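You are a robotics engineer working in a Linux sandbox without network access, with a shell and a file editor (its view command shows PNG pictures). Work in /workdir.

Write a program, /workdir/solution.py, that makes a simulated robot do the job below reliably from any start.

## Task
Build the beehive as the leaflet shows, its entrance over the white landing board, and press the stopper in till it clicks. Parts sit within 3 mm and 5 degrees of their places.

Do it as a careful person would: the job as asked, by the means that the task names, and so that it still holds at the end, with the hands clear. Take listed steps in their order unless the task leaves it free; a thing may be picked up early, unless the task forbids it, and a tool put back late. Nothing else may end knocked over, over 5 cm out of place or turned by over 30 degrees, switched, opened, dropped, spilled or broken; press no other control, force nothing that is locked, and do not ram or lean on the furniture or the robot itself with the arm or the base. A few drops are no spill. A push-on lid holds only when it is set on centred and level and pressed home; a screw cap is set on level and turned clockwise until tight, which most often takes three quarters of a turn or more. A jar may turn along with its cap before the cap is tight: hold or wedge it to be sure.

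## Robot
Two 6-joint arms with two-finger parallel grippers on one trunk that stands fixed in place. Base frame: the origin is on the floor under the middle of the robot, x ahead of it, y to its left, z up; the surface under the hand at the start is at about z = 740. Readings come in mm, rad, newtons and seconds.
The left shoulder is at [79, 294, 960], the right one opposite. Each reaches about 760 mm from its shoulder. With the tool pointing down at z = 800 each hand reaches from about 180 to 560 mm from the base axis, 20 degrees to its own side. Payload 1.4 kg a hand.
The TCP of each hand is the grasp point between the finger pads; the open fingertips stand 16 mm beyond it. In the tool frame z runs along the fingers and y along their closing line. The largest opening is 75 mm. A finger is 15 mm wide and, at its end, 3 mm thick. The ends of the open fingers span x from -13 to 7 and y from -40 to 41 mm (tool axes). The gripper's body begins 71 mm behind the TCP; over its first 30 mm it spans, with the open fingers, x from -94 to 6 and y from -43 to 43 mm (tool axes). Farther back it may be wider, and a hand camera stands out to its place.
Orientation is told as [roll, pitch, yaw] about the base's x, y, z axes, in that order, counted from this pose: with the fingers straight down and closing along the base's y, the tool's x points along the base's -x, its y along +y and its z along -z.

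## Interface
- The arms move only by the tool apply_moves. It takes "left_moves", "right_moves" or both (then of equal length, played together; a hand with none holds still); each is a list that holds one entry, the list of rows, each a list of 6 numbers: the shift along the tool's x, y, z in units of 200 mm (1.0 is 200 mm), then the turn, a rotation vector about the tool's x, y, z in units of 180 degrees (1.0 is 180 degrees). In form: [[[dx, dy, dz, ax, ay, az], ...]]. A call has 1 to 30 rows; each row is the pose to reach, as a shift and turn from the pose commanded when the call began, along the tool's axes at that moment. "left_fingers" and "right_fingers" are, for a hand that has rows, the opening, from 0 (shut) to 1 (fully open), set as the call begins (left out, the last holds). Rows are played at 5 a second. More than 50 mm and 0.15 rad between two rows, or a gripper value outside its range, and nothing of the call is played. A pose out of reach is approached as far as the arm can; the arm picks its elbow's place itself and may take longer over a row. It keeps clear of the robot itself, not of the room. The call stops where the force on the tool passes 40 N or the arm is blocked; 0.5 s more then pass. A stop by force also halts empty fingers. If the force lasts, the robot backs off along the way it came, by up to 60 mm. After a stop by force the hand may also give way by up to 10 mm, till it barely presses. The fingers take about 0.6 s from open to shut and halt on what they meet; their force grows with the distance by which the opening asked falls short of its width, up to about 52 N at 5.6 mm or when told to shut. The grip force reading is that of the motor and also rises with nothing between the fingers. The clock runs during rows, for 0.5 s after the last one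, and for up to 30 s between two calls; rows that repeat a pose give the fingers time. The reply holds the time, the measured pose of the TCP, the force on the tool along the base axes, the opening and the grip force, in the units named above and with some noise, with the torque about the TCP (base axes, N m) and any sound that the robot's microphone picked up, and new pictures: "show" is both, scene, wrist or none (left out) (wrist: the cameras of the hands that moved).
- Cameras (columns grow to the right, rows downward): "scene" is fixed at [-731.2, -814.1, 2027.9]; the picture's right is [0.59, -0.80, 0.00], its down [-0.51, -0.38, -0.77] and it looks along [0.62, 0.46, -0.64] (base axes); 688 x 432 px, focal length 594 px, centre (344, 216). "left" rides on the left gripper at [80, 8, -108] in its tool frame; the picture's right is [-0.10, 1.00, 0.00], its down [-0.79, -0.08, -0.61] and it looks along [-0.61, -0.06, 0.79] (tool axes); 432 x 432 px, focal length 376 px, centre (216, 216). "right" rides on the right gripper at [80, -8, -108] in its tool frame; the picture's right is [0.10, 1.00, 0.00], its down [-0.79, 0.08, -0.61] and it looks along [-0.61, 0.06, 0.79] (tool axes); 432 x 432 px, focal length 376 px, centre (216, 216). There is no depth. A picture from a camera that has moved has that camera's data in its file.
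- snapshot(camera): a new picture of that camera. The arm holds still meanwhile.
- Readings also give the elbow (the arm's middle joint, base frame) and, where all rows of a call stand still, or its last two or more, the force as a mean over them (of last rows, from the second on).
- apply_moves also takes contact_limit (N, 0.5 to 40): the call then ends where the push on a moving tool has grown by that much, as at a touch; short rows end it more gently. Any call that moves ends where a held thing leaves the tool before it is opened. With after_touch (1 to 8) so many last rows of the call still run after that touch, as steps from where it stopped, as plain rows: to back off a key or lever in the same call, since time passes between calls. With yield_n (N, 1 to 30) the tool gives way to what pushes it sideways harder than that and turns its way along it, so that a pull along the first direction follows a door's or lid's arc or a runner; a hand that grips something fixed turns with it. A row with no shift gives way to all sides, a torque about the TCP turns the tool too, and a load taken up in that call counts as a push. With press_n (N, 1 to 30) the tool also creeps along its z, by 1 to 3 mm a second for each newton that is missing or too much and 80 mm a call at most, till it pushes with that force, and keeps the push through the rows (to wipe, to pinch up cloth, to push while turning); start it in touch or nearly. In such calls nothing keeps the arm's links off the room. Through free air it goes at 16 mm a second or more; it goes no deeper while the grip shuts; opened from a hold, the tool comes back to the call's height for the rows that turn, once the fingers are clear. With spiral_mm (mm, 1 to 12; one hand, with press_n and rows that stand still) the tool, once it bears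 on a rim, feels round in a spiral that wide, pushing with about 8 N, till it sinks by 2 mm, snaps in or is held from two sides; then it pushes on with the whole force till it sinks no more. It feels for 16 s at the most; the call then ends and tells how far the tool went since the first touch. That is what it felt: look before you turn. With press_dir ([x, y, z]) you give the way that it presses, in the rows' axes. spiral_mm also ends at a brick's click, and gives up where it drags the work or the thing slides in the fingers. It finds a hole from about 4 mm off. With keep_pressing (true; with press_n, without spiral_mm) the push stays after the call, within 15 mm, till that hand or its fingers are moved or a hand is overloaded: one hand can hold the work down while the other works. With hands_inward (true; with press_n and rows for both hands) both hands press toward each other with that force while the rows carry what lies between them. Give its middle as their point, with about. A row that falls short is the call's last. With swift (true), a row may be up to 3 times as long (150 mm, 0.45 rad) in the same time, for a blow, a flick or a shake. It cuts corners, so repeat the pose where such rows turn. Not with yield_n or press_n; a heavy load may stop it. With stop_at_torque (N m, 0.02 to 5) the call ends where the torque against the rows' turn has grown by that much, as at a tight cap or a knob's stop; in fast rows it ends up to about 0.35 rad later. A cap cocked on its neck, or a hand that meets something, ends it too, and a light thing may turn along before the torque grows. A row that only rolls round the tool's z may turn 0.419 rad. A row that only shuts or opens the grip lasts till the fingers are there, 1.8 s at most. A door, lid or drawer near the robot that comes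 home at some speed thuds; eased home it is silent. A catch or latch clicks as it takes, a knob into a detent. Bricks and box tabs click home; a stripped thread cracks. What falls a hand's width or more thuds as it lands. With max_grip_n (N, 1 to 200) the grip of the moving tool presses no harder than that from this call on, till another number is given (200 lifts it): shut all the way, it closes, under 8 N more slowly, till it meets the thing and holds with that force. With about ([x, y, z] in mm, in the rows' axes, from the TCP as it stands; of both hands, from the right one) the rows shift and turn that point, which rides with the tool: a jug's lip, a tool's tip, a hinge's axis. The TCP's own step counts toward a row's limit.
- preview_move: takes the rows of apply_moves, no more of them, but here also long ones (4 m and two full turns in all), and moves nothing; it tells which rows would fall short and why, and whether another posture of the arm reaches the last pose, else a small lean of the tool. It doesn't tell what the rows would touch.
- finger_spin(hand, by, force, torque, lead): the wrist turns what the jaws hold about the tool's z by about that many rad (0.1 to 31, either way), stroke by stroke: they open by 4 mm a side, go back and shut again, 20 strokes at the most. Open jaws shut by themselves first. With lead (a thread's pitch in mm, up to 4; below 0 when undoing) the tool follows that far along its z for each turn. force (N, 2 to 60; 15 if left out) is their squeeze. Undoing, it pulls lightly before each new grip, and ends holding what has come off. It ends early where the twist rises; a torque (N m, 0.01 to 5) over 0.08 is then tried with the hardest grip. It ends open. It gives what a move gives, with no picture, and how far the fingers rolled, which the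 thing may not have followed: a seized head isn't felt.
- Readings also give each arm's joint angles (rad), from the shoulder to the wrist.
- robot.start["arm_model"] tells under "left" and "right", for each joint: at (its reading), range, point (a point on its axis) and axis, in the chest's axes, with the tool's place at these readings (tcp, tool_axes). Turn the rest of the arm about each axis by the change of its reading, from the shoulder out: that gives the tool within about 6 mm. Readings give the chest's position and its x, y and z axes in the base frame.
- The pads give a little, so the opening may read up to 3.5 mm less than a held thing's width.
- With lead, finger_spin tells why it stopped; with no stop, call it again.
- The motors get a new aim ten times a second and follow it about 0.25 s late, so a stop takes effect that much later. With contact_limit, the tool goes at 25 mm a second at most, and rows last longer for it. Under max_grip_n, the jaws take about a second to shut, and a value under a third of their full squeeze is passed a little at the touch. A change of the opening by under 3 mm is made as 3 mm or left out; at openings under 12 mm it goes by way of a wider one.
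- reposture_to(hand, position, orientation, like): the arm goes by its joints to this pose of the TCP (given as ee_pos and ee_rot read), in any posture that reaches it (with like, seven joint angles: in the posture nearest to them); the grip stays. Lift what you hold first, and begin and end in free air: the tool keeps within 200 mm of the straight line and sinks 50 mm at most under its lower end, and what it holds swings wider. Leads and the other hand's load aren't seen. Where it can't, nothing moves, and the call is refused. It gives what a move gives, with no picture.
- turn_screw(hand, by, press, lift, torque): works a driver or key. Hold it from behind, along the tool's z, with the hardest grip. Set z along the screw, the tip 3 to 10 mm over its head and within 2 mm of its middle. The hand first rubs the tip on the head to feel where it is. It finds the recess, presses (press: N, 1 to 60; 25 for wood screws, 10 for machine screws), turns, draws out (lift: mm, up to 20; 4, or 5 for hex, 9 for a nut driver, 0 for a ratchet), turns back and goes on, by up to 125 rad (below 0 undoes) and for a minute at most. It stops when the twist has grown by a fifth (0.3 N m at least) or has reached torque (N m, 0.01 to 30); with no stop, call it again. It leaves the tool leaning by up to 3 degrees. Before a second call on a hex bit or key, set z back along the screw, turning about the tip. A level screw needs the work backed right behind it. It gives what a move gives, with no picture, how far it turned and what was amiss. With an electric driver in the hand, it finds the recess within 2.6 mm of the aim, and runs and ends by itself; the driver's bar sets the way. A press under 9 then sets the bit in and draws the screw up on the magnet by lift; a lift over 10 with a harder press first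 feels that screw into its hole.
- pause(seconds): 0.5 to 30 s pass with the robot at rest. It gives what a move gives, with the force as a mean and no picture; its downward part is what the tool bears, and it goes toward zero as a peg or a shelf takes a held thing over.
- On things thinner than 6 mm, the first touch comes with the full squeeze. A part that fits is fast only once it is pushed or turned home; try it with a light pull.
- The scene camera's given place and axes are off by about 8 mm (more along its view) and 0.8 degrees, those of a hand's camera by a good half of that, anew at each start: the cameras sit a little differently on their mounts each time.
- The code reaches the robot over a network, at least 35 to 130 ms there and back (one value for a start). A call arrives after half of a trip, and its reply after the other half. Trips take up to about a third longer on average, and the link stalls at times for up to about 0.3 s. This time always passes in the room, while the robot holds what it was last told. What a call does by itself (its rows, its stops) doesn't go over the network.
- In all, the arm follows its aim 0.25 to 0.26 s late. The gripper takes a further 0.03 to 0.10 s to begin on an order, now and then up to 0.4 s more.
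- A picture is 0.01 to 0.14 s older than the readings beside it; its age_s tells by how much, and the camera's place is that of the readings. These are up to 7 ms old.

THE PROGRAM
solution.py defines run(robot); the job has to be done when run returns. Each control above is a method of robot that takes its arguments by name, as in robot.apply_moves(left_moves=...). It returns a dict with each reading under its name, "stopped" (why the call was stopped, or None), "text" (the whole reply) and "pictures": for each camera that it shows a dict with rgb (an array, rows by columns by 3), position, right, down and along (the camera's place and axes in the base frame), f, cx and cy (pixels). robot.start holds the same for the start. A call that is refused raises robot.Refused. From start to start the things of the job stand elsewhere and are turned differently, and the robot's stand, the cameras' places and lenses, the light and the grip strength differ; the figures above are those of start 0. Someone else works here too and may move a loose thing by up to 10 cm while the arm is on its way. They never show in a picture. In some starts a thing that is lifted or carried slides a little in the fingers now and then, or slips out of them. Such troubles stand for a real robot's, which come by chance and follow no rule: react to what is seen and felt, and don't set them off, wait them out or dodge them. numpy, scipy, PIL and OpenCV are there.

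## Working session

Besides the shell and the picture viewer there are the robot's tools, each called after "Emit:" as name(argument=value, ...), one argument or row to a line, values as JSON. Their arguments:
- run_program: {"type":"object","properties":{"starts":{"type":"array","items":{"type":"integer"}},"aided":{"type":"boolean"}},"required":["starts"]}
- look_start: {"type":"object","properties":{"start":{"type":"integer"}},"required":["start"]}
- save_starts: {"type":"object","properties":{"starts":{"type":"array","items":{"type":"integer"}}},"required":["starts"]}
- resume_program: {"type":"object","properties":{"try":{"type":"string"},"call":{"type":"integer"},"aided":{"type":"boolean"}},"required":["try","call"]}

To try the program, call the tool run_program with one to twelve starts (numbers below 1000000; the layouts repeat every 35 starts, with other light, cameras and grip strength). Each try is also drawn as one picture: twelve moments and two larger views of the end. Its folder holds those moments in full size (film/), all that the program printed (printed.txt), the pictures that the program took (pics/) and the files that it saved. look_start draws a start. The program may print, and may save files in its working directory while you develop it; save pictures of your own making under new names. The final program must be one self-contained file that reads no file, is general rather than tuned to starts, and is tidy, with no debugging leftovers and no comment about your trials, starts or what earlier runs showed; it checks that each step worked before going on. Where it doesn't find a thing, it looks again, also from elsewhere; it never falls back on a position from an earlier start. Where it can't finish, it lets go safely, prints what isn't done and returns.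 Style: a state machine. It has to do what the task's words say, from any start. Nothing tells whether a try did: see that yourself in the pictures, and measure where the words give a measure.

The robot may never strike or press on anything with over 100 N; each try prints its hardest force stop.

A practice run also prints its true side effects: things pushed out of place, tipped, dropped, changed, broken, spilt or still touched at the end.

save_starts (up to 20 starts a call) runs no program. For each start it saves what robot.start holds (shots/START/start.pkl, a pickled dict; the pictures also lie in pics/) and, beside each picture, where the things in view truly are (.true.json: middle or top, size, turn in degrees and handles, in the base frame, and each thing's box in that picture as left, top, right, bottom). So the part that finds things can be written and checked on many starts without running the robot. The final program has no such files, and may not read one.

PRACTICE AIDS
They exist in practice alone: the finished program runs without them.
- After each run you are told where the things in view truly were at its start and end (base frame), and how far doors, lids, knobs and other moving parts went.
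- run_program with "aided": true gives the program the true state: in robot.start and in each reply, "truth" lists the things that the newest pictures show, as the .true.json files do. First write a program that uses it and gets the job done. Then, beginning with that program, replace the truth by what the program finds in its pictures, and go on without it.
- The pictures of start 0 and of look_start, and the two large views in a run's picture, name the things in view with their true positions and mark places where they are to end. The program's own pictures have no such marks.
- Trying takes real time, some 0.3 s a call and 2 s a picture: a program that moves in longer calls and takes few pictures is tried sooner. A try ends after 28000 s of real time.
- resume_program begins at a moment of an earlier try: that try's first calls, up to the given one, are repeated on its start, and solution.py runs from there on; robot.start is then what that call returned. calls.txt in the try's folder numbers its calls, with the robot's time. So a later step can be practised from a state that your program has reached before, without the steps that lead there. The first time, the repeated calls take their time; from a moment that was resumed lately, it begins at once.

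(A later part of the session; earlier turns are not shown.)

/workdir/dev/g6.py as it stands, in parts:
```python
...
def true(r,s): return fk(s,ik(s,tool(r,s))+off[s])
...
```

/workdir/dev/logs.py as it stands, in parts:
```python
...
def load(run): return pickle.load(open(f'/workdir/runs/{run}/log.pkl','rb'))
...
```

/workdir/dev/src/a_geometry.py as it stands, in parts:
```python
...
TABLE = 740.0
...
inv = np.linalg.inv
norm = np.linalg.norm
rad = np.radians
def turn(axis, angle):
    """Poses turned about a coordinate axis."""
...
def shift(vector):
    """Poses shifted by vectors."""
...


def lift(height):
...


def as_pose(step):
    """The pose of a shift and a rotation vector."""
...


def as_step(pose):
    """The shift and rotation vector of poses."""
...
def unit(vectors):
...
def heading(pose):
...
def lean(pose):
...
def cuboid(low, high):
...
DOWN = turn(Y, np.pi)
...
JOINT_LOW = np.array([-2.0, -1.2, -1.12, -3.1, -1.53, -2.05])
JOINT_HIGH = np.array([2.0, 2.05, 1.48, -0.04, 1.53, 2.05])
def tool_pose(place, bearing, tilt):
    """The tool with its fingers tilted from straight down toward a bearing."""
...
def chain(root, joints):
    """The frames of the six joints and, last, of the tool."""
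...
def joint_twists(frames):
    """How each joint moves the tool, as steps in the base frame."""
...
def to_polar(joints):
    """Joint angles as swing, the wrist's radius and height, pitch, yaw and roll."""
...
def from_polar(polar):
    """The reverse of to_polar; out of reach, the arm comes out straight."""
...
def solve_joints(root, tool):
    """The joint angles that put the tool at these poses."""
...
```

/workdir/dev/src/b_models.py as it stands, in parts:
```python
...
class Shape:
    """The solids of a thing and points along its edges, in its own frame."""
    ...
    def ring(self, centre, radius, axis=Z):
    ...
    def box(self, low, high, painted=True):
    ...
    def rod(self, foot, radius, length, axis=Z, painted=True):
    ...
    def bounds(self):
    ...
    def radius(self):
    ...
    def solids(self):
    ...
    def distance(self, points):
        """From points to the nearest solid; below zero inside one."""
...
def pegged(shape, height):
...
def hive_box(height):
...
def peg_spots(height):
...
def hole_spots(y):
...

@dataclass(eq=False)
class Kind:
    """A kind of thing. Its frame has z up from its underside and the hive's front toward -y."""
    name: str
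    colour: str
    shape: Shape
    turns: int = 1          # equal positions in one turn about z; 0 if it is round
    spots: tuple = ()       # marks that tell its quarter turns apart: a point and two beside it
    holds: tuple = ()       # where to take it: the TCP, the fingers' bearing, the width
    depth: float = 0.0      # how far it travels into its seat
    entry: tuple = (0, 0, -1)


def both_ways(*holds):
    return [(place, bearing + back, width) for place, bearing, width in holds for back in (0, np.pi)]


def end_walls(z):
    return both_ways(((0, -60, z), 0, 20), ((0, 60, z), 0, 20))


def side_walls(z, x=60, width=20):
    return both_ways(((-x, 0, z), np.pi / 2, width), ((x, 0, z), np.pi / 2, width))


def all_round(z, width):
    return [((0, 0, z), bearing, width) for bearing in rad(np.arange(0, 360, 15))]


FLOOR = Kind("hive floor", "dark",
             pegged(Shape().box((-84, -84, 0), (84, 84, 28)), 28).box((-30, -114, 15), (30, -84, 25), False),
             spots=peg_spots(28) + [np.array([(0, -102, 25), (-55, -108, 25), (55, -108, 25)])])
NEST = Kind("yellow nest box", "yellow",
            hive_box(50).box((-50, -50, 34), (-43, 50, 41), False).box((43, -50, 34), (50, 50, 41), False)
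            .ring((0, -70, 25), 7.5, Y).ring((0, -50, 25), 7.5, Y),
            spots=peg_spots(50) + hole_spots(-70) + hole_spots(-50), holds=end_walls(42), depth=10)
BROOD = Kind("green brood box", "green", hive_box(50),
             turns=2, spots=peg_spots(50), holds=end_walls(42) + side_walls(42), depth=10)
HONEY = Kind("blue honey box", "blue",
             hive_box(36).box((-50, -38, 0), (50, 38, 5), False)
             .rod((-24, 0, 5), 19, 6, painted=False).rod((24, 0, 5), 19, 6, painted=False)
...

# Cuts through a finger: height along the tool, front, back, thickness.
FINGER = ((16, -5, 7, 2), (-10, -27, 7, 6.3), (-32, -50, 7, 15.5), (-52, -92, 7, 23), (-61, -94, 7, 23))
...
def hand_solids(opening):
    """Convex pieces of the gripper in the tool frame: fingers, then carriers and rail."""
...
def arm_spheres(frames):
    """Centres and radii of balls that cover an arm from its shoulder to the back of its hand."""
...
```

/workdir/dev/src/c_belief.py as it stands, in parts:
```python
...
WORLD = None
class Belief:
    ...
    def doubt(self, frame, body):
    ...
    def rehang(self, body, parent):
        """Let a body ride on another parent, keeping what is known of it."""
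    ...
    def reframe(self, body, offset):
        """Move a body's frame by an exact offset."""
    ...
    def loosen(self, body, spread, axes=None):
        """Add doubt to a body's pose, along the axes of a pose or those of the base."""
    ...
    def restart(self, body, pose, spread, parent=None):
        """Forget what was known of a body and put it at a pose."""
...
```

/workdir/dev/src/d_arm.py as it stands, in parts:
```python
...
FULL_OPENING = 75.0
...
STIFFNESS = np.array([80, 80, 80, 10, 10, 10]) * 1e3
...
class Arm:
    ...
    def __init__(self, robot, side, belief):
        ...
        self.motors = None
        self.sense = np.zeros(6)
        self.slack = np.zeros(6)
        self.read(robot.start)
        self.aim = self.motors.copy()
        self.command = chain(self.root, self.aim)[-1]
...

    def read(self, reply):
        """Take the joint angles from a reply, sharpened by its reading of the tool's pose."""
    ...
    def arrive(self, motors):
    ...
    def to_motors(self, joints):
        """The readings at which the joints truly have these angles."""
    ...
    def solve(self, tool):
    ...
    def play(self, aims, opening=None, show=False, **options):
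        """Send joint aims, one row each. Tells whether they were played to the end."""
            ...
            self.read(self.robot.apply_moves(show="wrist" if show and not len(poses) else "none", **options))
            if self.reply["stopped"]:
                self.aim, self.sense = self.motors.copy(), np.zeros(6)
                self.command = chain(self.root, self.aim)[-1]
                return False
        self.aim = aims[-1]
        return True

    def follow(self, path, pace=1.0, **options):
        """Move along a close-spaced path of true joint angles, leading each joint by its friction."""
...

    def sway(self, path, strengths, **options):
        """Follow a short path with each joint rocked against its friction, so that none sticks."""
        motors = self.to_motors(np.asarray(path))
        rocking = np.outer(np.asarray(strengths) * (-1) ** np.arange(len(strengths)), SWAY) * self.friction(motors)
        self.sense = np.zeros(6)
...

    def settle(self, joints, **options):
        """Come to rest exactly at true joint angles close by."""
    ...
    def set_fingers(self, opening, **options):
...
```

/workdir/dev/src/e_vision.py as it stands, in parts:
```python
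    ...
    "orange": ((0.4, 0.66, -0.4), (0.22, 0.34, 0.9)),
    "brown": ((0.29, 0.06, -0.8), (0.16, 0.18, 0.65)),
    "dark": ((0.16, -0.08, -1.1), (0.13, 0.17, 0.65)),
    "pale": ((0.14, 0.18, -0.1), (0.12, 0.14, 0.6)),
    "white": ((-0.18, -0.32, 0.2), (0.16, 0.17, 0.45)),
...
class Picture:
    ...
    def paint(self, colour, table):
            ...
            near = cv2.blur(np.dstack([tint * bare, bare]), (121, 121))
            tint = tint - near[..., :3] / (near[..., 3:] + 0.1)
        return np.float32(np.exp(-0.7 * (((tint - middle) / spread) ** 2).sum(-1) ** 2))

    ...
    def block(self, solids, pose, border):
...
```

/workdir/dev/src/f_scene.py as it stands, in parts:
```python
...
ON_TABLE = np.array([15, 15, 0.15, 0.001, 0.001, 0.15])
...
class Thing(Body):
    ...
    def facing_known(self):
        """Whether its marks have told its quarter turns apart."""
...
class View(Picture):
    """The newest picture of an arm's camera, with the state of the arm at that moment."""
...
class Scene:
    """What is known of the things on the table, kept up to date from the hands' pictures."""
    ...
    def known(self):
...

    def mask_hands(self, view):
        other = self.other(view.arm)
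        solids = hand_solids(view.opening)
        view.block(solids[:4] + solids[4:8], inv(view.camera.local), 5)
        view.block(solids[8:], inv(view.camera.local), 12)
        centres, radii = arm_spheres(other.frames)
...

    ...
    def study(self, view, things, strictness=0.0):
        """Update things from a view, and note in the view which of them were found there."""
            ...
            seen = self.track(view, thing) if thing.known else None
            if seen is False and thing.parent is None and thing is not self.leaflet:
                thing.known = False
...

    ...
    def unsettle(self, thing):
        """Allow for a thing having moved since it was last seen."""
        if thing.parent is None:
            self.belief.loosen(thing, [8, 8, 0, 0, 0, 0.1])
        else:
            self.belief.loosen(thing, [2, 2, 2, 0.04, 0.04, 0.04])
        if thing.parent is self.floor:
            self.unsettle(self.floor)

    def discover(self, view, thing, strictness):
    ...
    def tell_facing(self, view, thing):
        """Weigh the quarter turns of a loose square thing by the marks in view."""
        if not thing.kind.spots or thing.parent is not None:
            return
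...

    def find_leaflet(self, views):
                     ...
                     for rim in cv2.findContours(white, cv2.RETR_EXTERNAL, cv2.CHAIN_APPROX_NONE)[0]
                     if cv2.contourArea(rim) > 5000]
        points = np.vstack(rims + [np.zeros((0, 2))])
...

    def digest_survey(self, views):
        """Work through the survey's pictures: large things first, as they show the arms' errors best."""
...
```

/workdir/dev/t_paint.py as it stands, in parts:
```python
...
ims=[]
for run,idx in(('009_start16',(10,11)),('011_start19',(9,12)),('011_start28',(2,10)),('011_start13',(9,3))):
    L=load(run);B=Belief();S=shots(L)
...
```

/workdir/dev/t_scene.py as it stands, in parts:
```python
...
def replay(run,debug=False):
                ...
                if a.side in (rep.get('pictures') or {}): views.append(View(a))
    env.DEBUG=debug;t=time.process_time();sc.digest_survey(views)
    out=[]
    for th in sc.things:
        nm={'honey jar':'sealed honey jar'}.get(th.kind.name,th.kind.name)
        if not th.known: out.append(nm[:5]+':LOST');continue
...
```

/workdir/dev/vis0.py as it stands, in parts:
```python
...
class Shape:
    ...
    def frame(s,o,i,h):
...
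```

View /workdir/pics/m.png

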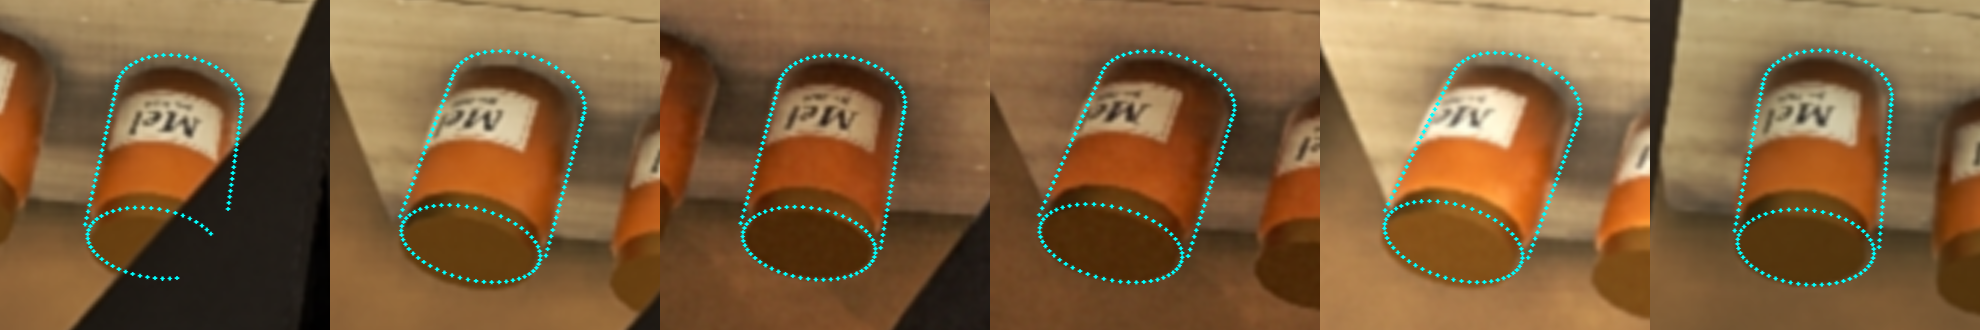

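```bash
cd /workdir; python3 - <<'EOF'
p='/workdir/dev/src/e_vision.py';s=open(p).read()
s=s.replace('"brown": ((0.29, 0.06, -0.8), (0.16, 0.18, 0.65))','"brown": ((0.3, 0.05, -0.7), (0.15, 0.2, 0.8))')
s=s.replace('"dark": ((0.16, -0.08, -1.1), (0.13, 0.17, 0.65))','"dark": ((0.15, -0.08, -1.1), (0.13, 0.19, 0.8))')
s=s.replace('"pale": ((0.14, 0.18, -0.1), (0.12, 0.14, 0.6))','"pale": ((0.11, 0.14, -0.1), (0.095, 0.11, 0.55))')
s=s.replace("tint = tint - near[..., :3] / (near[..., 3:] + 0.1)","tint = cv2.GaussianBlur(np.float32(tint - near[..., :3] / (near[..., 3:] + 0.1)), (0, 0), 2)")
open(p,'w').write(s)
p='/workdir/dev/src/f_scene.py';s=open(p).read()
s=s.replace("view.block(solids[8:], inv(view.camera.local), 12)","view.block(solids[8:], inv(view.camera.local), 4)")
s=s.replace("view.block(solids[:4] + solids[4:8], inv(view.camera.local), 5)\n        view.block(solids[8:], inv(view.camera.local), 4)","view.block(solids, inv(view.camera.local), 4)")
s=s.replace("        solids = hand_solids(view.opening)\n        view.block(solids,","        view.block(hand_solids(view.opening),")
s=s.replace("if cv2.contourArea(rim) > 5000]","if cv2.contourArea(cv2.convexHull(rim)) > 4000]")
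s=s.replace('''        if thing.parent is None:
            self.belief.loosen(thing, [8, 8, 0, 0, 0, 0.1])
        else:
            self.belief.loosen(thing, [2, 2, 2, 0.04, 0.04, 0.04])
        if thing.parent is self.floor:
            self.unsettle(self.floor)
''','''        if thing.parent is WORLD:
            self.belief.loosen(thing, [8, 8, 0, 0, 0, 0.1])
        else:
            self.belief.loosen(thing, [2, 2, 2, 0.04, 0.04, 0.04])
        if isinstance(thing.parent, Thing):
            self.unsettle(self.floor)
''')
s=s.replace("thing.parent is None","thing.parent is WORLD").replace("thing.parent is not None","thing.parent is not WORLD")
s=s.replace('''    def mask_hands(self''','''    def observe(self, arm, wanted=()):
        """Study the picture that an arm has just taken, and search it for the wanted things."""
        view = View(arm)
        self.mask_hands(view)
        things = [thing for thing in self.things if thing is not self.leaflet and (thing.known or thing in wanted)]
        self.study(view, things)
        return view.verdicts

    def mask_hands(self''')
open(p,'w').write(s)

p='/workdir/dev/src/b_models.py';s=open(p).read()
a=s.index("@dataclass(eq=False)\nclass Kind");b=s.index("# Cuts through a finger")
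s=s[:a]+'''@dataclass(eq=False)
class Kind:
    """A kind of thing. Its frame has z up from its underside and the hive's front toward -y."""
    name: str
    colour: str
    shape: Shape
    turns: int = 1          # equal positions in one turn about z; 0 if it is round
    spots: tuple = ()       # marks that tell its quarter turns apart: a point and two beside it
    holds: tuple = ()       # where to take it: the fingertips' place, their bearing, a penalty
    width: float = 0.0      # its width there
    depth: float = 0.0      # how far it travels into its seat
    entry: tuple = (0, 0, -1)

    def spins(self):
        return turn(Z, np.linspace(0, 2 * np.pi, self.turns or 24, endpoint=False))


def both_ways(place, bearing, penalty=0.0):
    return [(place, bearing, penalty), (place, bearing + np.pi, penalty)]


FLOOR = Kind("hive floor", "dark",
             pegged(Shape().box((-84, -84, 0), (84, 84, 28)), 28).box((-30, -114, 15), (30, -84, 25), False),
             spots=peg_spots(28) + [np.array([(0, -102, 25), (-55, -108, 25), (55, -108, 25)])])
NEST = Kind("yellow nest box", "yellow",
            hive_box(50).box((-50, -50, 34), (-43, 50, 41), False).box((43, -50, 34), (50, 50, 41), False)
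            .ring((0, -70, 25), 7.5, Y).ring((0, -50, 25), 7.5, Y),
            spots=peg_spots(50) + hole_spots(-70) + hole_spots(-50), width=20, depth=10,
            holds=both_ways((0, 60, 24), 0) + both_ways((0, -60, 24), 0, 0.3))
BROOD = Kind("green brood box", "green", hive_box(50), turns=2, spots=peg_spots(50), width=20, depth=10,
             holds=both_ways((0, 60, 24), 0) + both_ways((60, 0, 24), np.pi / 2))
HONEY = Kind("blue honey box", "blue",
             hive_box(36).box((-50, -38, 0), (50, 38, 5), False)
             .rod((-24, 0, 5), 19, 6, painted=False).rod((24, 0, 5), 19, 6, painted=False)
             .ring((-24, 0, 11), 19).ring((-24, 0, 11), 15).ring((24, 0, 11), 19).ring((24, 0, 11), 15),
             turns=2, spots=peg_spots(36), width=20, depth=10,
             holds=both_ways((0, 60, 10), 0) + both_ways((60, 0, 15), np.pi / 2, 0.3))
ROOF = Kind("red hive roof", "red",
            Shape().box((-76, -76, 0), (76, 76, 18)).ring((0, 0, 18), 8.3)
            .box((-54.3, -60, 18), (-38, 60, 36)).box((38, -60, 18), (54.3, 60, 36)),
            turns=2, width=16, depth=10, holds=both_ways((46, 0, 20), np.pi / 2))
DIVIDER = Kind("brood divider", "pale",
               Shape().box((-49, -49, 0), (49, 49, 6)).box((-6.6, -32, 6), (6.6, 32, 24))
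               .ring((-26, 0, 6), 14).ring((26, 0, 6), 14),
               turns=2, width=13, depth=9, holds=[((0, 0, 8.5), np.pi / 2, 0)])
SPOUT = Kind("entrance spout", "brown",
             Shape().box((-13, -20, 0), (13, 0, 26)).rod((0, 0, 13), 7.2, 18, Y).ring((0, 18, 13), 7, Y),
             width=26, depth=18, entry=(0, 1, 0),
             holds=both_ways((0, -11, 5), np.pi / 2) + [((0, -16, 10), np.pi / 2, 0.4)])
CUP = Kind("feeder cup", "orange",
           Shape().rod((0, 0, 0), 14, 27).ring((0, 0, 0), 14).ring((0, 0, 27), 14).ring((0, 0, 27), 11),
           turns=0, width=28, depth=6, holds=[((0, 0, 9.5), 0, 0)])
STOPPER = Kind("vent stopper", "pale",
               Shape().rod((0, 0, 11), 13, 15).rod((0, 0, 0), 8, 11)
               .ring((0, 0, 26), 13).ring((0, 0, 11), 13).ring((0, 0, 0), 7.5),
               turns=0, width=26, depth=11, holds=[((0, 0, 13), 0, 0)])
HOLDER = Kind("stopper holder", "dark", Shape().box((-24, -24, 0), (24, 24, 16)).ring((0, 0, 16), 9.2), turns=4)
JAR = Kind("honey jar", "orange",
           Shape().rod((0, 0, 4), 29.5, 86).ring((0, 0, 4), 28).ring((0, 0, 80), 30).ring((0, 0, 90), 30), turns=0)
LEAFLET = Kind("leaflet", "white", Shape().box((-210, 0, 0), (210, 20, 297)))
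LEAFLET_LEAN = rad(27)

# The leaflet's order: each part, the part that takes it, and its seat in that part's frame.
ASSEMBLY = ((NEST, FLOOR, (0, 0, 28)), (SPOUT, NEST, (0, -70, 12)), (DIVIDER, NEST, (0, 0, 41)),
            (BROOD, NEST, (0, 0, 50)), (HONEY, BROOD, (0, 0, 50)), (CUP, HONEY, (-24, 0, 5)),
            (CUP, HONEY, (24, 0, 5)), (ROOF, HONEY, (0, 0, 36)), (STOPPER, ROOF, (0, 0, 7)))

# The robot's own base plate and trunk.
TRUNK = Shape().box((-50, -440, 770), (163, 440, 845)).box((-60, -60, 770), (60, 60, 1500))

'''+s[b:]
s+='''

def hand_points(opening):
    """Points over the gripper in the tool frame, with the room to keep round each."""
    cuts, points = np.array(FINGER[::-1], float), []
    for z in (16, 10, 3, -4, -12, -21, -32, -46, -61):
        front, back, thick = (np.interp(z, cuts[:, 0], cuts[:, k]) for k in (1, 2, 3))
        points += [(x, side * (opening / 2 + y), z, 1 + max(-z, 0) / 12)
                   for x in np.linspace(front, back, 2 + int((back - front) / 20))
                   for y in (0, thick) for side in (-1, 1)]
    half = max(opening / 2 + 23, 43)
    points += [(x, y, z, 7) for x in np.linspace(-94, 7, 5) for y in np.linspace(-half, half, 5) for z in (-71, -98)]
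    return np.array(points)
'''
open(p,'w').write(s)

p='/workdir/dev/src/d_arm.py';s=open(p).read()
s=s.replace('''            if self.reply["stopped"]:
                self.aim, self.sense = self.motors.copy(), np.zeros(6)
                self.command = chain(self.root, self.aim)[-1]
                return False
        self.aim = aims[-1]
        return True
''','''            if self.reply["stopped"] or "out of reach" in self.reply["text"]:
                self.resume()
                return False
        self.aim = aims[-1]
        return True

    def resume(self):
        """After a call that was cut short, the command lies about where the arm stands."""
        self.aim, self.sense, self.slack = self.motors.copy(), np.zeros(6), np.zeros(6)
        self.command = chain(self.root, self.aim)[-1]
''')
s=s.replace('''    def sway(self, path, strengths, **options):
        """Follow a short path with each joint rocked against its friction, so that none sticks."""
        motors = self.to_motors(np.asarray(path))
''','''    def sway(self, path, strengths, pushes=np.zeros(3), **options):
        """Follow a short path, pushing with given forces, each joint rocked so that none sticks."""
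        motors = self.to_motors(np.asarray(path))
        twists = joint_twists(self.frames)
        motors = motors + pushes @ (twists[:3] + np.cross(twists[3:].T, self.pose[:3, 3]).T) / STIFFNESS
''')
s=s.replace('''        self.slack = np.zeros(6)
        self.read(robot.start)''','''        self.slack = np.zeros(6)
        self.load = None
        self.read(robot.start)''')
open(p,'w').write(s)
EOF
cat > dev/src/g_planner.py <<'EOF'

# ---------------------------------------------------------------- planning

TILTS = rad(np.array([-24, -16, -8, 0, 7, 14, 21, 28, 35, 42]))
PAD = np.array([-1.0, 0.0, 8.0])
HOVER = 55.0
OPEN_GAP, RELEASE_GAP = 18.0, 9.0
TRAVEL_ROOM = 28.0
LEG_COST = 3.0
STAGING_SPOTS = np.array([(x, y, TABLE) for x in range(230, 560, 25) for y in range(-400, 620, 25)], float)


def grips_of(kind):
    """The tool's poses, in a part's frame, for each hold and tilt, and what speaks against each."""
    poses, penalties = [], []
    for (place, bearing, penalty), tilt in itertools.product(kind.holds, TILTS):
        ahead = PAD[Z] * np.sin(tilt) - PAD[X] * np.cos(tilt)
        drop = 16 * np.cos(tilt) + max(7 * np.sin(tilt), -5 * np.sin(tilt))
        poses.append(shift(place) @ turn(Z, bearing) @ tool_pose([-ahead, 0, drop], 0, tilt))
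        penalties.append(penalty + (tilt / rad(28)) ** 2)
    return np.array(poses), np.array(penalties)


@dataclass
class Leg:
    """One carry of a part: to its seat, or else to a free place on the table."""
    arm: Arm
    grip: np.ndarray        # the tool's pose in the part's frame
    base: Thing             # the part that takes it, or WORLD
    place: np.ndarray       # its pose in that frame

    def goal(self):
        return self.place if self.base is WORLD else self.base.pose @ self.place


class Planner:
    """Chooses arms, grips, viewpoints and paths that keep clear of everything known."""

    def __init__(self, scene):
        self.scene = scene

    def obstacles(self, but=None):
        return [(TRUNK, np.eye(4))] + [(thing.shape, thing.pose) for thing in self.scene.known() if thing is not but]

    def clearance(self, arm, joints, opening, obstacles, load=None):
        """The free room round an arm, its hand and its load in each of many postures."""
        frames = chain(arm.parent.pose, joints)
        hand = hand_points(opening)
        if load is not None:
            hand = np.vstack([hand, np.c_[carry(load.local, load.shape.points[::2]), np.zeros(len(load.shape.points[::2]))]])
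        centres, radii = arm_spheres(frames)
        points = np.concatenate([centres[:, 3:], carry(frames[-1], hand[:, :3])], 1)
        radii = np.r_[radii[3:], hand[:, 3]]
        room = np.minimum(points[..., Z] - TABLE, 100 + radii)
        for shape, pose in obstacles:
            corners = carry(pose, cuboid(*shape.bounds()))
            near = np.all((points > corners.min(0) - 80) & (points < corners.max(0) + 80), axis=-1)
            if near.any():
                room[near] = np.minimum(room[near], shape.distance(carry(inv(pose), points[near])))
        return (room - radii).min(1)

    def rate(self, arm, thing, pose, gap, ways):
        """For each grip, the cost of having a part at a pose in this hand, and the best spin for it."""
        kind = thing.kind
        grips, penalties = grips_of(kind)
        tools = shift(ways)[:, None, None] @ (pose @ kind.spins()[:, None] @ grips)
        joints = arm.solve(tools)
        margin = arm.margin(joints).min(0)
        fits = margin > 0.06
        room = np.full(margin.shape, -1.0)
        if fits.any():
            obstacles = self.obstacles(thing) + [(thing.shape, pose)]
            room[fits] = self.clearance(arm, joints[:, fits].reshape(-1, 6), kind.width + gap,
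                                        obstacles).reshape(len(ways), -1).min(0)
        cost = (penalties / 2 + 2 * np.maximum(1 - margin / 0.3, 0) ** 2 + 0.05 * joints[0, ..., 5] ** 2
                + 0.3 * joints[0, ..., 4] ** 2 + np.where(room > 0, 0, 6 - room))
        cost[~fits | (room < -2.5)] = np.inf
        return cost.min(0), cost.argmin(0)

    def site(self, thing, pose, gap, way_in=None):
        """The costs and spins of a part's grips at a pose, for both arms."""
        ways = [np.zeros(3), (0, 0, HOVER / 2), (0, 0, HOVER)]
        if way_in is not None:
            ways += [way_in, way_in + (0, 0, 30)]
        ratings = [self.rate(arm, thing, pose, gap, np.array(ways)) for arm in self.scene.arms]
        return np.array([cost for cost, _ in ratings]), np.array([spin for _, spin in ratings])

    def staging_poses(self, thing):
        """Poses on the table, well apart from one another, where a part could be put down."""
        room = np.min([shape.distance(carry(inv(pose), STAGING_SPOTS + (0, 0, 12)))
                       for shape, pose in self.obstacles(thing)], axis=0) - thing.shape.radius()
        room -= 30 * (norm(STAGING_SPOTS - self.scene.floor.pose[:3, 3], axis=1) < 150 + thing.shape.radius())
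        spots = []
        for spot in STAGING_SPOTS[np.argsort(abs(STAGING_SPOTS[:, Y]) / 4 - np.minimum(room, 60))]:
            free = room[np.all(STAGING_SPOTS == spot, axis=1)][0] > 18
            if free and len(spots) < 10 and all(norm(spot - other) > 60 for other in spots):
                spots.append(spot)
        yaws = np.arange(0, 2 * np.pi / thing.kind.turns, rad(30)) if thing.kind.turns else [0.0]
        return [shift(spot) @ turn(Z, yaw) for spot in spots for yaw in yaws]

    def first_leg(self, thing, base, seat, avoid):
        """The first carry on the cheapest way of a part to its seat, and that way's cost."""
        kind, goal = thing.kind, base.pose @ seat
        way_in = -(kind.depth + 8) * goal[:3, :3] @ kind.entry
        sites = [self.site(thing, thing.pose, OPEN_GAP), self.site(thing, goal, RELEASE_GAP, way_in)]
        for hand, grip in avoid:
            sites[0][0][hand, grip] += 1.5
        stops = []
        if (sites[0][0] + sites[1][0]).min() > LEG_COST + 0.5:
            stops = self.staging_poses(thing)
            sites += [self.site(thing, pose, OPEN_GAP) for pose in stops]
        costs = np.array([cost for cost, _ in sites])
        costs[1] *= 1.5
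        legs = (costs[:, None] + costs).min((2, 3)) + LEG_COST
        rest = np.where(np.arange(len(sites)) == 1, 0, np.inf)
        for _ in range(2):
            rest = np.minimum(rest, (legs + rest).min(1))
        stop = 1 + int((legs[0] + rest)[1:].argmin())
        total = legs[0, stop] + rest[stop]
        if not np.isfinite(total):
            return None, total, None
        choice = np.unravel_index((costs[0] + costs[stop]).argmin(), costs[0].shape)
        spin_here, spin_there = (kind.spins()[sites[k][1][choice]] for k in (0, stop))
        place = (seat if stop == 1 else stops[stop - 2]) @ spin_there @ inv(spin_here)
        leg = Leg(self.scene.arms[choice[0]], spin_here @ grips_of(kind)[0][choice[1]], base if stop == 1 else WORLD, place)
        return leg, total, choice

    def path(self, arm, goal, opening):
        """Joint angles from where an arm stands to a goal: up as far as needed, across, and down."""
        ends = to_polar(np.array([arm.joints, goal]))
        obstacles, best = self.obstacles(arm.load), (-np.inf, None)
        for rise, pull in itertools.product((-400, 0, 25, 50, 80, 120, 160, 210, 260), (0, 70, 140)):
            high = ends.copy()
            high[:, 2] = np.minimum(np.maximum(ends[:, 2], ends[:, 2].max() + rise), np.maximum(ends[:, 2], 330))
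            high[:, 1] = np.minimum(high[:, 1], np.sqrt(np.maximum(512 ** 2 - high[:, 2] ** 2, high[:, 1] ** 2 * (high[:, 2] == ends[:, 2]))))
            middle = high.mean(0) - (0, pull, 0, 0, 0, 0)
            corners = np.array([ends[0], high[0], middle, high[1], ends[1]])
            lengths = norm(np.diff(corners, axis=0) * (450, 1, 1, 250, 250, 120), axis=1) + 1e-6
            along = np.linspace(0, lengths.sum(), int(lengths.sum() / 14) + 3)
            polar = np.array([np.interp(along, np.r_[0, np.cumsum(lengths)], column) for column in corners.T]).T
            joints = np.clip(from_polar(polar), JOINT_LOW + 0.03 + arm.errors[0], JOINT_HIGH - 0.03 + arm.errors[0])
            room = self.clearance(arm, joints, opening, obstacles, arm.load)
            needed = np.minimum(np.minimum(room[0] + np.maximum(0.4 * along - 10, -1),
                                           room[-1] + np.maximum(0.4 * along[::-1] - 10, -1)), TRAVEL_ROOM)
            merit = np.minimum(room - needed, 0).min() - 0.002 * lengths.sum()
            if merit > best[0]:
                best = (merit, joints)
            if np.all(room >= needed):
                break
        DEBUG and best[0] < -5 and print('  tight path %.1f' % best[0])
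        return best[1]

    def viewpoint(self, arms, target, distance, merit=None, tried=()):
        """An arm and its joint angles that bring a place into the free upper part of its picture."""
        choices = []
        for arm in arms:
            ahead = carry(arm.camera.local, distance * unit(np.array([[0, -0.2, 1]])))[0]
            tools = np.array([tool_pose(target, bearing, tilt) @ shift(-ahead) for tilt in rad([-20, -5, 10, 25, 40])
                              for bearing in rad(np.arange(0, 360, 15))])
            joints = arm.solve(tools)
            tools, joints = tools[arm.margin(joints) > 0.08], joints[arm.margin(joints) > 0.08]
            rooms = self.clearance(arm, joints, FULL_OPENING, self.obstacles(arm.load), arm.load) if len(joints) else []
            for tool, posture, room in zip(tools, joints, rooms):
                eye = (tool @ arm.camera.local)[:3, 3]
                cost = (0.3 * norm(posture - arm.joints) + lean(tool @ DOWN) + max(25 - room, 0) / 5
                        + sum(2 * np.exp(-norm(eye - other) / 60) for other in tried) - (merit(eye) if merit else 0))
                if room > 8:
                    choices.append((cost, arm, posture))
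        return min(choices, key=lambda choice: choice[0])[1:] if choices else (None, None)

EOF
cat > dev/src/h_task.py <<'EOF'

# ---------------------------------------------------------------- the job

# Where each hand looks over the table: x, y, z, bearing, tilt in degrees. The first is its place of rest.
SURVEY = {
    "left": ((215, 520, 985, 0.2, 0), (320, 540, 1005, 0.15, 8), (370, 340, 1005, 0, 8),
             (235, 340, 985, 0, -3), (235, 110, 985, -0.1, -3), (350, 110, 1005, -0.1, 8)),
    "right": ((225, -430, 985, 0, -2), (370, -430, 1005, 0, 8), (370, -250, 1005, 0, 8),
              (235, -250, 985, 0, -3), (225, -80, 985, 0.15, -2), (330, -70, 1005, 0.1, 8)),
}
MOST_CARRIES, MOST_SEARCHES = 7, 3


class State(enum.Enum):
    SURVEY = "survey"
    CHOOSE = "choose"
    FIND = "find"
    EXAMINE = "examine"
    APPROACH = "approach"
    GRASP = "grasp"
    CARRY = "carry"
    ALIGN = "align"
    INSERT = "insert"
    RELEASE = "release"
    CHECK = "check"
    PRESS = "press"
    FINISH = "finish"


class Builder:
    """The state machine. Each state is a method that returns the next one."""

    def __init__(self, robot):
        self.robot = robot
        self.scene = Scene(robot)
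        self.belief, self.planner = self.scene.belief, Planner(self.scene)
        self.seated = [self.scene.floor]
        self.part = self.leg = None
        self.begin_step()

    def run(self):
        state = State.SURVEY
        while state is not None:
            DEBUG and TRACE(self, state)
            state = getattr(self, state.value)()

    def begin_step(self):
        self.carries = self.searches = self.insertions = 0
        self.grips_tried, self.eyes_tried = [], []

    @property
    def step(self):
        """The kind of part that is next, the thing that takes it, and its seat there."""
        kind, base, place = ASSEMBLY[len(self.seated) - 1]
        return kind, next(thing for thing in self.seated if thing.kind is base), shift(place)

    # ---- moves

    @staticmethod
    def post(arm, number):
        *place, bearing, tilt = SURVEY[arm.side][number]
        return solve_joints(arm.root, tool_pose(place, bearing, rad(tilt))) + arm.errors[0]

    def travel(self, arm, joints, opening=None, show=False):
        """Take an arm anywhere, with the other one out of the way."""
        other = self.scene.other(arm)
        if norm(other.joints - self.post(other, 0)) > 0.2:
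            other.follow(self.planner.path(other, self.post(other, 0), other.opening))
        widest = max(arm.opening, opening or 0)
        for _ in range(2):
            if arm.follow(self.planner.path(arm, joints, widest), 0.7 if arm.load else 1.0, opening=opening, show=show):
                return True
        return False

    def line(self, arm, tool, count=12):
        """Joint angles along the straight way from where the tool is to a pose."""
        step = as_step(inv(arm.pose) @ tool)
        path = arm.solve(np.array([arm.pose @ as_pose(share * step) for share in np.linspace(0, 1, count + 1)[1:]]))
        return np.clip(path, JOINT_LOW + 0.02 + arm.errors[0], JOINT_HIGH - 0.02 + arm.errors[0])

    def look(self, arm, wanted=()):
        if arm.side not in arm.reply["pictures"]:
            arm.play([arm.aim], show=True)
        return self.scene.observe(arm, wanted) if arm.side in arm.reply["pictures"] else {}

    def look_at(self, thing, distance, merit=None, arms=None):
        """Look at where a thing is, or was, from a side not yet tried."""
        target = carry(thing.pose, thing.shape.bounds()).mean(0)
        arm, joints = self.planner.viewpoint(arms or self.scene.arms, target, distance, merit, self.eyes_tried)
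        if arm is None:
            return None
        self.travel(arm, joints, None if arm.load else FULL_OPENING, show=True)
        self.eyes_tried.append(arm.camera.pose[:3, 3])
        return self.look(arm, [thing]).get(thing)

    def holding(self):
        return abs(self.leg.arm.opening - self.part.kind.width + 1) < 5

    def misplacement(self, goal):
        """The part's shift and turn from a pose, leaving out a turn that makes no difference."""
        gap = inv(goal) @ self.part.pose
        turns = self.part.kind.turns
        spare = np.round(heading(gap) * turns / (2 * np.pi)) * 2 * np.pi / turns if turns else heading(gap)
        return as_step(gap @ turn(Z, -spare))

    def tool_for(self, back):
        """The tool's pose that holds the part so far back from its goal."""
        entry = np.array(self.part.kind.entry if self.leg.base else (0, 0, -1))
        return self.leg.goal() @ shift(-back * entry) @ inv(self.part.local)

    # ---- states

    def survey(self):
        views = []
        for arm in self.scene.arms[::-1]:
            for number, post in enumerate(SURVEY[arm.side]):
                if self.travel(arm, self.post(arm, number), FULL_OPENING if post[-1] > 5 else 0, show=True):
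                    views.append(View(arm))
        present = [(arm.motors, arm.sense) for arm in self.scene.arms]
        self.scene.digest_survey(views)
        for arm, (motors, arm.sense) in zip(self.scene.arms, present):
            arm.arrive(motors)
        return State.CHOOSE

    def choose(self):
        """Pick the next part and plan how to carry it."""
        if len(self.seated) > len(ASSEMBLY) or self.carries >= MOST_CARRIES:
            return State.FINISH
        kind, base, seat = self.step
        parts = [thing for thing in self.scene.things if thing.kind is kind and thing not in self.seated]
        for self.part in (self.scene.floor, max(parts, key=lambda thing: thing.known)):
            if not self.part.known:
                return State.FIND
            if not self.part.facing_known():
                return State.EXAMINE
        self.leg, cost, choice = self.planner.first_leg(self.part, base, seat, self.grips_tried)
        if self.leg is None:
            return State.FINISH
        DEBUG and print('  plan', self.leg.arm.side, 'cost %.1f' % cost, 'tilt %.0f' % np.degrees(TILTS[choice[1] % len(TILTS)]), 'hold', choice[1] // len(TILTS), 'to', 'seat' if self.leg.base else self.leg.place[:2, 3])
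        self.choice = choice
        self.carries += 1
        return State.APPROACH

    def find(self):
        """Look round where the part last was, then over the whole table."""
        self.searches += 1
        if self.searches > MOST_SEARCHES:
            return State.FINISH
        if self.part.pose[Z, 3] > 0 and (self.look_at(self.part, 300) or self.look_at(self.part, 330)):
            return State.CHOOSE
        for arm in sorted(self.scene.arms, key=lambda arm: (arm.hand > 0) == (self.part in self.scene.small)):
            for number in range(len(SURVEY[arm.side])):
                aside = np.array([0.15, 0, 0, 0, 0, 0]) * (-1) ** self.searches
                self.travel(arm, self.post(arm, number) + aside, FULL_OPENING * (self.searches % 2), show=True)
                if self.look(arm, [self.part]).get(self.part):
                    return State.CHOOSE
        return State.CHOOSE

    def examine(self):
        """Look at a part from where its pegs and its ends show."""
        def ends_on(eye):
            return 3 * abs(unit(carry(inv(self.part.pose), eye[None])[0])[Y])

        if len(self.eyes_tried) > 8:
            return State.FINISH
        self.look_at(self.part, 260, ends_on)
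        return State.CHOOSE

    def approach(self):
        """Bring the open fingers round the part, looking at it twice on the way."""
        arm, part, grip = self.leg.arm, self.part, self.leg.grip
        before = part.pose
        self.travel(arm, arm.solve(lift(HOVER) @ part.pose @ grip), part.kind.width + OPEN_GAP, show=True)
        for height in (part.shape.bounds()[1, Z] - grip[Z, 3] + 24, 0):
            seen = self.look(arm).get(part)
            moved = as_step(inv(before) @ part.pose)
            DEBUG and print('  seen', seen, moved)
            if not part.known or norm(moved[:3]) > 12 or part.kind.turns and abs(moved[5]) > 0.2:
                return State.CHOOSE
            if not part.kind.turns:
                self.belief.reframe(part, turn(Z, -moved[5]))
            path = self.line(arm, lift(height) @ part.pose @ grip)
            arm.follow(path, 0.35)
            arm.settle(path[-1], show=height > 0)
        return State.GRASP

    def grasp(self):
        """Shut the fingers, lift the part and see how it lies in them."""
        arm, part = self.leg.arm, self.part
        DEBUG and print('  off grip', as_step(inv(part.pose @ self.leg.grip) @ arm.pose) * [1, 1, 1, 57, 57, 57])
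        arm.set_fingers(0)
        if not self.holding():
            self.grips_tried.append(self.choice)
            arm.set_fingers(part.kind.width + OPEN_GAP)
            arm.follow(self.line(arm, lift(HOVER) @ arm.pose), 0.4, show=True)
            self.scene.unsettle(part)
            self.look(arm)
            return State.CHOOSE
        self.belief.rehang(part, arm)
        self.belief.loosen(part, [1.0, 1.5, 1.0, 0.025, 0.02, 0.025], arm.pose)
        arm.load = part
        local = part.local
        arm.follow(self.line(arm, lift(35) @ arm.pose), 0.3, show=True)
        seen = self.look(arm).get(part)
        DEBUG and print('  in hand', seen, arm.opening, as_step(part.local @ inv(local)) * [1, 1, 1, 57, 57, 57], np.sqrt(np.diag(self.belief.doubt(arm.camera, part))) * [1, 1, 1, 57, 57, 57])
        self.insertions = 0
        return State.CARRY

    def lost_part(self):
        """The part has left the fingers: it has to be found again."""
        arm = self.leg.arm
        self.belief.rehang(self.part, WORLD)
        self.part.local[Z, 3] = TABLE
        arm.load, self.part.known = None, False
        return State.CHOOSE

    def carry(self):
        arm = self.leg.arm
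        depth = self.part.kind.depth if self.leg.base else 0
        if self.holding():
            self.travel(arm, arm.solve(lift(30) @ self.tool_for(depth + 8)), show=True)
        if not self.holding():
            return self.lost_part()
        self.look(arm)
        return State.ALIGN if self.scene.floor.known else State.FINISH

    def align(self):
        """Hold the part just short of its seat, and correct its place by sight until it is in line."""
        arm, kind = self.leg.arm, self.part.kind
        back = kind.depth + 4 if self.leg.base else 6
        arm.follow(self.line(arm, self.tool_for(back)), 0.3)
        for _ in range(5 if self.leg.base else 1):
            arm.settle(arm.solve(self.tool_for(back)), show=True)
            if not self.holding():
                return self.lost_part()
            seen = self.look(arm)
            error = self.misplacement(self.leg.goal())
            DEBUG and print('  align', seen.get(self.part), seen.get(self.leg.base), error * [1, 1, 1, 57, 57, 57], '+-', np.sqrt(np.diag(self.belief.doubt(self.leg.base, self.part)))[:3], TRUTH(self))
            if norm(np.cross(error[:3], kind.entry)) < 1.0 and norm(error[3:]) < 0.015:
                break
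        return State.INSERT

    def insert(self):
        """Ease the part in with rocking joints, and see how far it went."""
        arm, kind = self.leg.arm, self.part.kind
        entry = np.array(kind.entry if self.leg.base else (0, 0, -1))
        path = self.line(arm, self.tool_for(0), 14)
        push = self.leg.goal()[:3, :3] @ entry * 2.0
        arm.sway(np.vstack([path, [path[-1]] * 8]), [1.5] * 18 + [1.3, 1.0, 0.6, 0],
                 np.outer(np.r_[np.linspace(0, 1, 16) ** 2, np.ones(6)], push), show=True)
        if not self.holding():
            return self.lost_part()
        DEBUG and print('  blind', self.misplacement(self.leg.goal()) * [1, 1, 1, 57, 57, 57], arm.reply[arm.side + '_ft_force'])
        self.look(arm)
        error = self.misplacement(self.leg.goal())
        DEBUG and print('  inserted', error * [1, 1, 1, 57, 57, 57], TRUTH(self))
        self.insertions += 1
        if -error[:3] @ entry > 0.45 * kind.depth and self.leg.base and self.insertions < 5:
            return State.ALIGN
        return State.RELEASE

    def release(self):
        arm, part = self.leg.arm, self.part
        arm.sway([arm.joints] * 4, [1.2, 1.0, 0.6, 0])
        self.belief.rehang(part, self.leg.base)
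        arm.load = None
        arm.set_fingers(part.kind.width + RELEASE_GAP)
        if self.leg.base:
            self.belief.loosen(part, [1, 1, 1.5, 0.02, 0.02, 0.02])
        else:
            self.belief.restart(part, shift([*part.pose[:2, 3], TABLE]) @ turn(Z, heading(part.pose)), ON_TABLE / [5, 5, 1, 1, 1, 3])
        arm.follow(self.line(arm, lift(HOVER) @ arm.pose), 0.35, show=True)
        self.look(arm)
        return State.CHECK if self.leg.base else State.CHOOSE

    def check(self):
        """Measure the released part against its seat."""
        error = self.misplacement(self.leg.goal())
        DEBUG and print('  check', error * [1, 1, 1, 57, 57, 57], TRUTH(self))
        if self.part.kind is STOPPER:
            return State.PRESS
        if norm(error[:3]) > 2.5 or norm(error[3:]) > rad(4):
            return State.CHOOSE
        self.seated.append(self.part)
        self.begin_step()
        return State.CHOOSE

    def press(self):
        arm, part = self.leg.arm, self.part
        arm.set_fingers(0)
        tool = arm.pose.copy()
        tool[:3, 3] += carry(part.pose, np.array([[0, 0, 26.0]]))[0] - carry(arm.pose, np.array([[2.0, 0, 16]]))[0]
        arm.follow(self.line(arm, lift(5) @ tool), 0.3)
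        arm.settle(arm.solve(lift(5) @ tool))
        arm.sway(self.line(arm, tool, 8), [1.3] * 8)
        for force in (4, 10, 16, 22, 28, 34):
            arm.sway([arm.joints] * 6, [1.0] * 6, np.array([0, 0, -force]))
            DEBUG and print('  press', force, arm.pose[:3, 3] - tool[:3, 3], arm.reply[arm.side + '_ft_force'], [l for l in arm.reply['text'].split('\n') if not l.startswith(('left', 'right', 'chest', 'clock'))], TRUTH(self))
            if 'click' in arm.reply['text']:
                break
        arm.sway([arm.joints] * 4, [0] * 4)
        arm.follow(self.line(arm, lift(HOVER) @ arm.pose), 0.35, show=True)
        self.seated.append(part)
        return State.FINISH

    def finish(self):
        for arm in self.scene.arms:
            self.travel(arm, self.post(arm, 0))
        for kind, _, _ in ASSEMBLY[len(self.seated) - 1:]:
            print("Not done:", kind.name, "is not in place.")
        return None


def run(robot):
    Builder(robot).run()
EOF
cat >> dev/harness.py <<'EOF'

DEBUG = 1
def TRACE(b, state):
    print('%s #%d t=%.0f %s' % (state.name, len(REC.log) - 1, REC.clock, b.part.kind.name if b.part and state.name == 'APPROACH' else ''))
def TRUTH(b):
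    try:
        ts = REC.fresh.get(b.part.kind.name); base = REC.truth[b.leg.base.kind.name][0]
        t = min(ts, key=lambda t: norm(np.subtract(t['centre'], b.part.pose[:3, 3])))
        def P(t): return shift(np.r_[t['centre'][:2], t['foot_top_z'][0]]) @ turn(Z, rad(t['yaw'])) @ shift([0, {'hive floor': 15, 'entrance spout': 0.5}.get(t['name'], 0), 0])
        return 'true %s yaw %d tilt %s' % ((inv(P(base)) @ P(t))[:3, 3].round(1), (t['yaw'] - base['yaw'] + 90) % 180 - 90, t.get('tilt'))
    except Exception as e: return ''
EOF
sed -i 's/DEBUG and print(\(.\)     try/DEBUG > 1 and print(\1     try/; s/DEBUG and print(\(.\)   track/DEBUG > 1 and print(\1   track/; s/DEBUG and print(\(.\)   votes/DEBUG > 1 and print(\1   votes/; s/DEBUG and print(\(.\)view/DEBUG > 1 and print(\1view/' dev/src/f_scene.py; sed -i 's/env.DEBUG=debug/env.DEBUG=2*debug/' dev/t_scene.py
cd dev; cat > t_plan.py <<'EOF'
from env import *
import env,time
class R: pass
L=load('011_start1');r=R();r.start=L[0][2]
for s in map(int,sys.argv[1:]):
    sc=Scene(r);pl=Planner(sc);truth={}
    for f in glob.glob(f'/workdir/shots/{s}/pics/*.true.json'):
        j=json.load(open(f));j=j if isinstance(j,list) else j['things']
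        for t in j:
            l=truth.setdefault(t['name'],[])
            if not any(norm(np.subtract(t['centre'],u['centre']))<3 for u in l): l.append(t)
    for th in sc.things:
        l=truth.get({'honey jar':'sealed honey jar'}.get(th.kind.name,th.kind.name))
        if not l: continue
        t=l.pop();th.known=True
        if th is sc.leaflet: th.local=shift(np.r_[t['centre'][:2],740])@turn(Z,rad(t['yaw']))@shift([0,-88,0])@turn(X,-LEAFLET_LEAN)
        else: th.local=shift(np.r_[t['centre'][:2],740])@turn(Z,rad(t['yaw']))@shift([0,{'hive floor':15}.get(t['name'],0),0])
    seated=[sc.floor];out=[];t0=time.process_time()
    for kind,base,place in ASSEMBLY:
        base=next(t for t in seated if t.kind is base);ps=[t for t in sc.things if t.kind is kind and t.known and t not in seated]
        if not ps: continue
        p=ps[0];txt=kind.name.split()[-1 if 'box' not in kind.name else 0][:3]+':'
        for leg_i in range(4):
            leg,cost,ch=pl.first_leg(p,base,shift(place),[])
            if leg is None: txt+='FAIL';break
            txt+='%s%.0f'%(leg.arm.side[0].upper(),np.degrees(TILTS[ch[1]%len(TILTS)]))+('(%.0f)'%cost if leg_i==0 and cost-3*(2-bool(leg.base))>3 else '');p.local=leg.goal()
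            if leg.base: break
        p.local=base.pose@shift(place);seated.append(p);out.append(txt)
    print(s,' '.join(out),'%.0fs'%(time.process_time()-t0))
EOF
export OMP_NUM_THREADS=1; python3 t_plan.py $(seq 0 17) > /tmp/a & python3 t_plan.py $(seq 18 34) > /tmp/b; wait; cat /tmp/a /tmp/b
```

```text
0 yel:L0 spo:R7L0 div:L0 gre:L0 blu:L7 cup:R35 cup:R42 roo:L7 sto:L28 2s
1 yel:L0 spo:R42(20)L21 div:L0 gre:L0 blu:L0 cup:R42 cup:R35 roo:L21 sto:L35 3s
2 yel:L0 spo:R28(6) div:FAIL gre:L0 blu:L35 cup:R21 cup:R28 roo:R28 sto:L7 1s
3 yel:L7 spo:R28 div:L7 gre:L7 blu:L7 cup:R28 cup:L14 roo:R28 sto:R28 1s
4 yel:L0 spo:R0(17)L21 div:L7 gre:L0 blu:L0 cup:R21 cup:R14 roo:L14 sto:R28 3s
5 yel:L7 spo:R28 div:L14 gre:L0 blu:L7 cup:L28 cup:L14 roo:L35 sto:R42 1s
6 yel:L7 spo:R0L28 div:L7 gre:L7 blu:L7 cup:R35 cup:R28 roo:L35 sto:R35 2s
7 yel:L0 spo:R21(13) div:R7 gre:L0 blu:L7 cup:R21 cup:L7 roo:R21 sto:R21 3s
8 yel:L0 spo:R0L-8 div:L0 gre:L0 blu:L0 cup:R28 cup:R21 roo:L14 sto:R42 2s
9 yel:L7 spo:L42(6) div:L0 gre:L0 blu:L7 cup:R42 cup:R35 roo:L42 sto:L21 1s
10 yel:L0 spo:R0L28 div:R21 gre:L7 blu:L7 cup:R28 cup:R21 roo:R28 sto:R28 2s
11 yel:L0 spo:R21(14) div:L0 gre:L0 blu:L0 cup:R28 cup:R21 roo:L21 sto:R35 2s
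12 yel:L7 spo:L28 div:L-8 gre:L0 blu:L21 cup:L21 cup:R28L14 roo:L14(9)L-24 sto:L21 2s
13 yel:L0 spo:R28 div:R14 gre:L7 blu:L14 cup:R21 cup:R28 roo:R28 sto:R28 1s
14 yel:L0L0 spo:R35 div:L7 gre:L0 blu:L21 cup:R42 cup:R42 roo:L35(6) sto:L42 1s
15 yel:L0 spo:R28 div:L0 gre:L0 blu:L0 cup:R35 cup:R28 roo:L28 sto:R35 1s
16 yel:L0 spo:L0R0 div:L21 gre:L0 blu:L0 cup:R28 cup:L0 roo:L21 sto:R35 2s
17 yel:L0 spo:R21R-8 div:L0 gre:L0 blu:L-8 cup:R35 cup:R21 roo:L14 sto:L14 2s
18 yel:L7 spo:R0L28 div:L0 gre:L7 blu:L7 cup:L21 cup:R35 roo:R0L14 sto:L28 3s
19 yel:L0 spo:L0 div:R7 gre:L0 blu:L0 cup:L7 cup:R21 roo:R21 1s
20 yel:L0 spo:R0L-8 div:R14 gre:L0 blu:L0 cup:R21 cup:R28 roo:R35 sto:R21 2s
21 yel:L-8 spo:R28 div:L14 gre:L7 blu:L14 cup:FAIL cup:L14 roo:L42 sto:R42 1s
22 yel:L0 spo:L0R-16 div:L14 gre:L0 blu:L14 cup:R42 cup:R35 roo:L21 sto:R42 2s
23 yel:L0 spo:R0(13) div:R7 gre:L7 blu:L0 cup:L14 cup:R14 roo:R21 sto:R21 2s
24 yel:L7 spo:R0L-8 div:R42(6) gre:L14 blu:L14 cup:FAIL cup:L28 roo:R42(6) sto:R42 3s
25 yel:L0 spo:FAIL div:R14 gre:L0 blu:L7 cup:R21 cup:R21 roo:R21 sto:R21 2s
26 yel:L0 spo:FAIL div:R7 gre:L0 blu:L28 cup:R21 cup:R14 roo:FAIL sto:R21 3s
27 yel:L0 spo:R0R-16 div:L42 gre:L0 blu:L0 cup:R35 cup:L14 roo:L42 sto:R35 3s
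28 yel:L-8 spo:R0L28 div:R7 gre:L0 blu:L0 cup:R28 roo:R14 sto:L7 2s
29 yel:L-16 spo:FAIL div:L7 gre:L7 blu:L7 cup:R42 roo:L35 sto:R42 2s
30 yel:L0 spo:R0L28 div:L0 gre:L7 blu:L0 cup:L7 cup:L35 roo:L14 sto:L35 2s
31 yel:L0 spo:R0L28 div:R28 gre:L0 blu:L7 cup:R35 cup:R28 roo:R35 sto:R35 2s
32 yel:L0 spo:L0L-8 div:R7 gre:L0 blu:L7 cup:R14 cup:R21 roo:R21 sto:L14 2s
33 yel:L0 spo:R0R-8 div:L0 gre:L0 blu:L0 cup:L-8 cup:R14 roo:R21 sto:R21 2s
34 yel:L0 spo:R0L0 div:L21 gre:L0 blu:L7 cup:R35 cup:L7 roo:L35 sto:R42 2s
```

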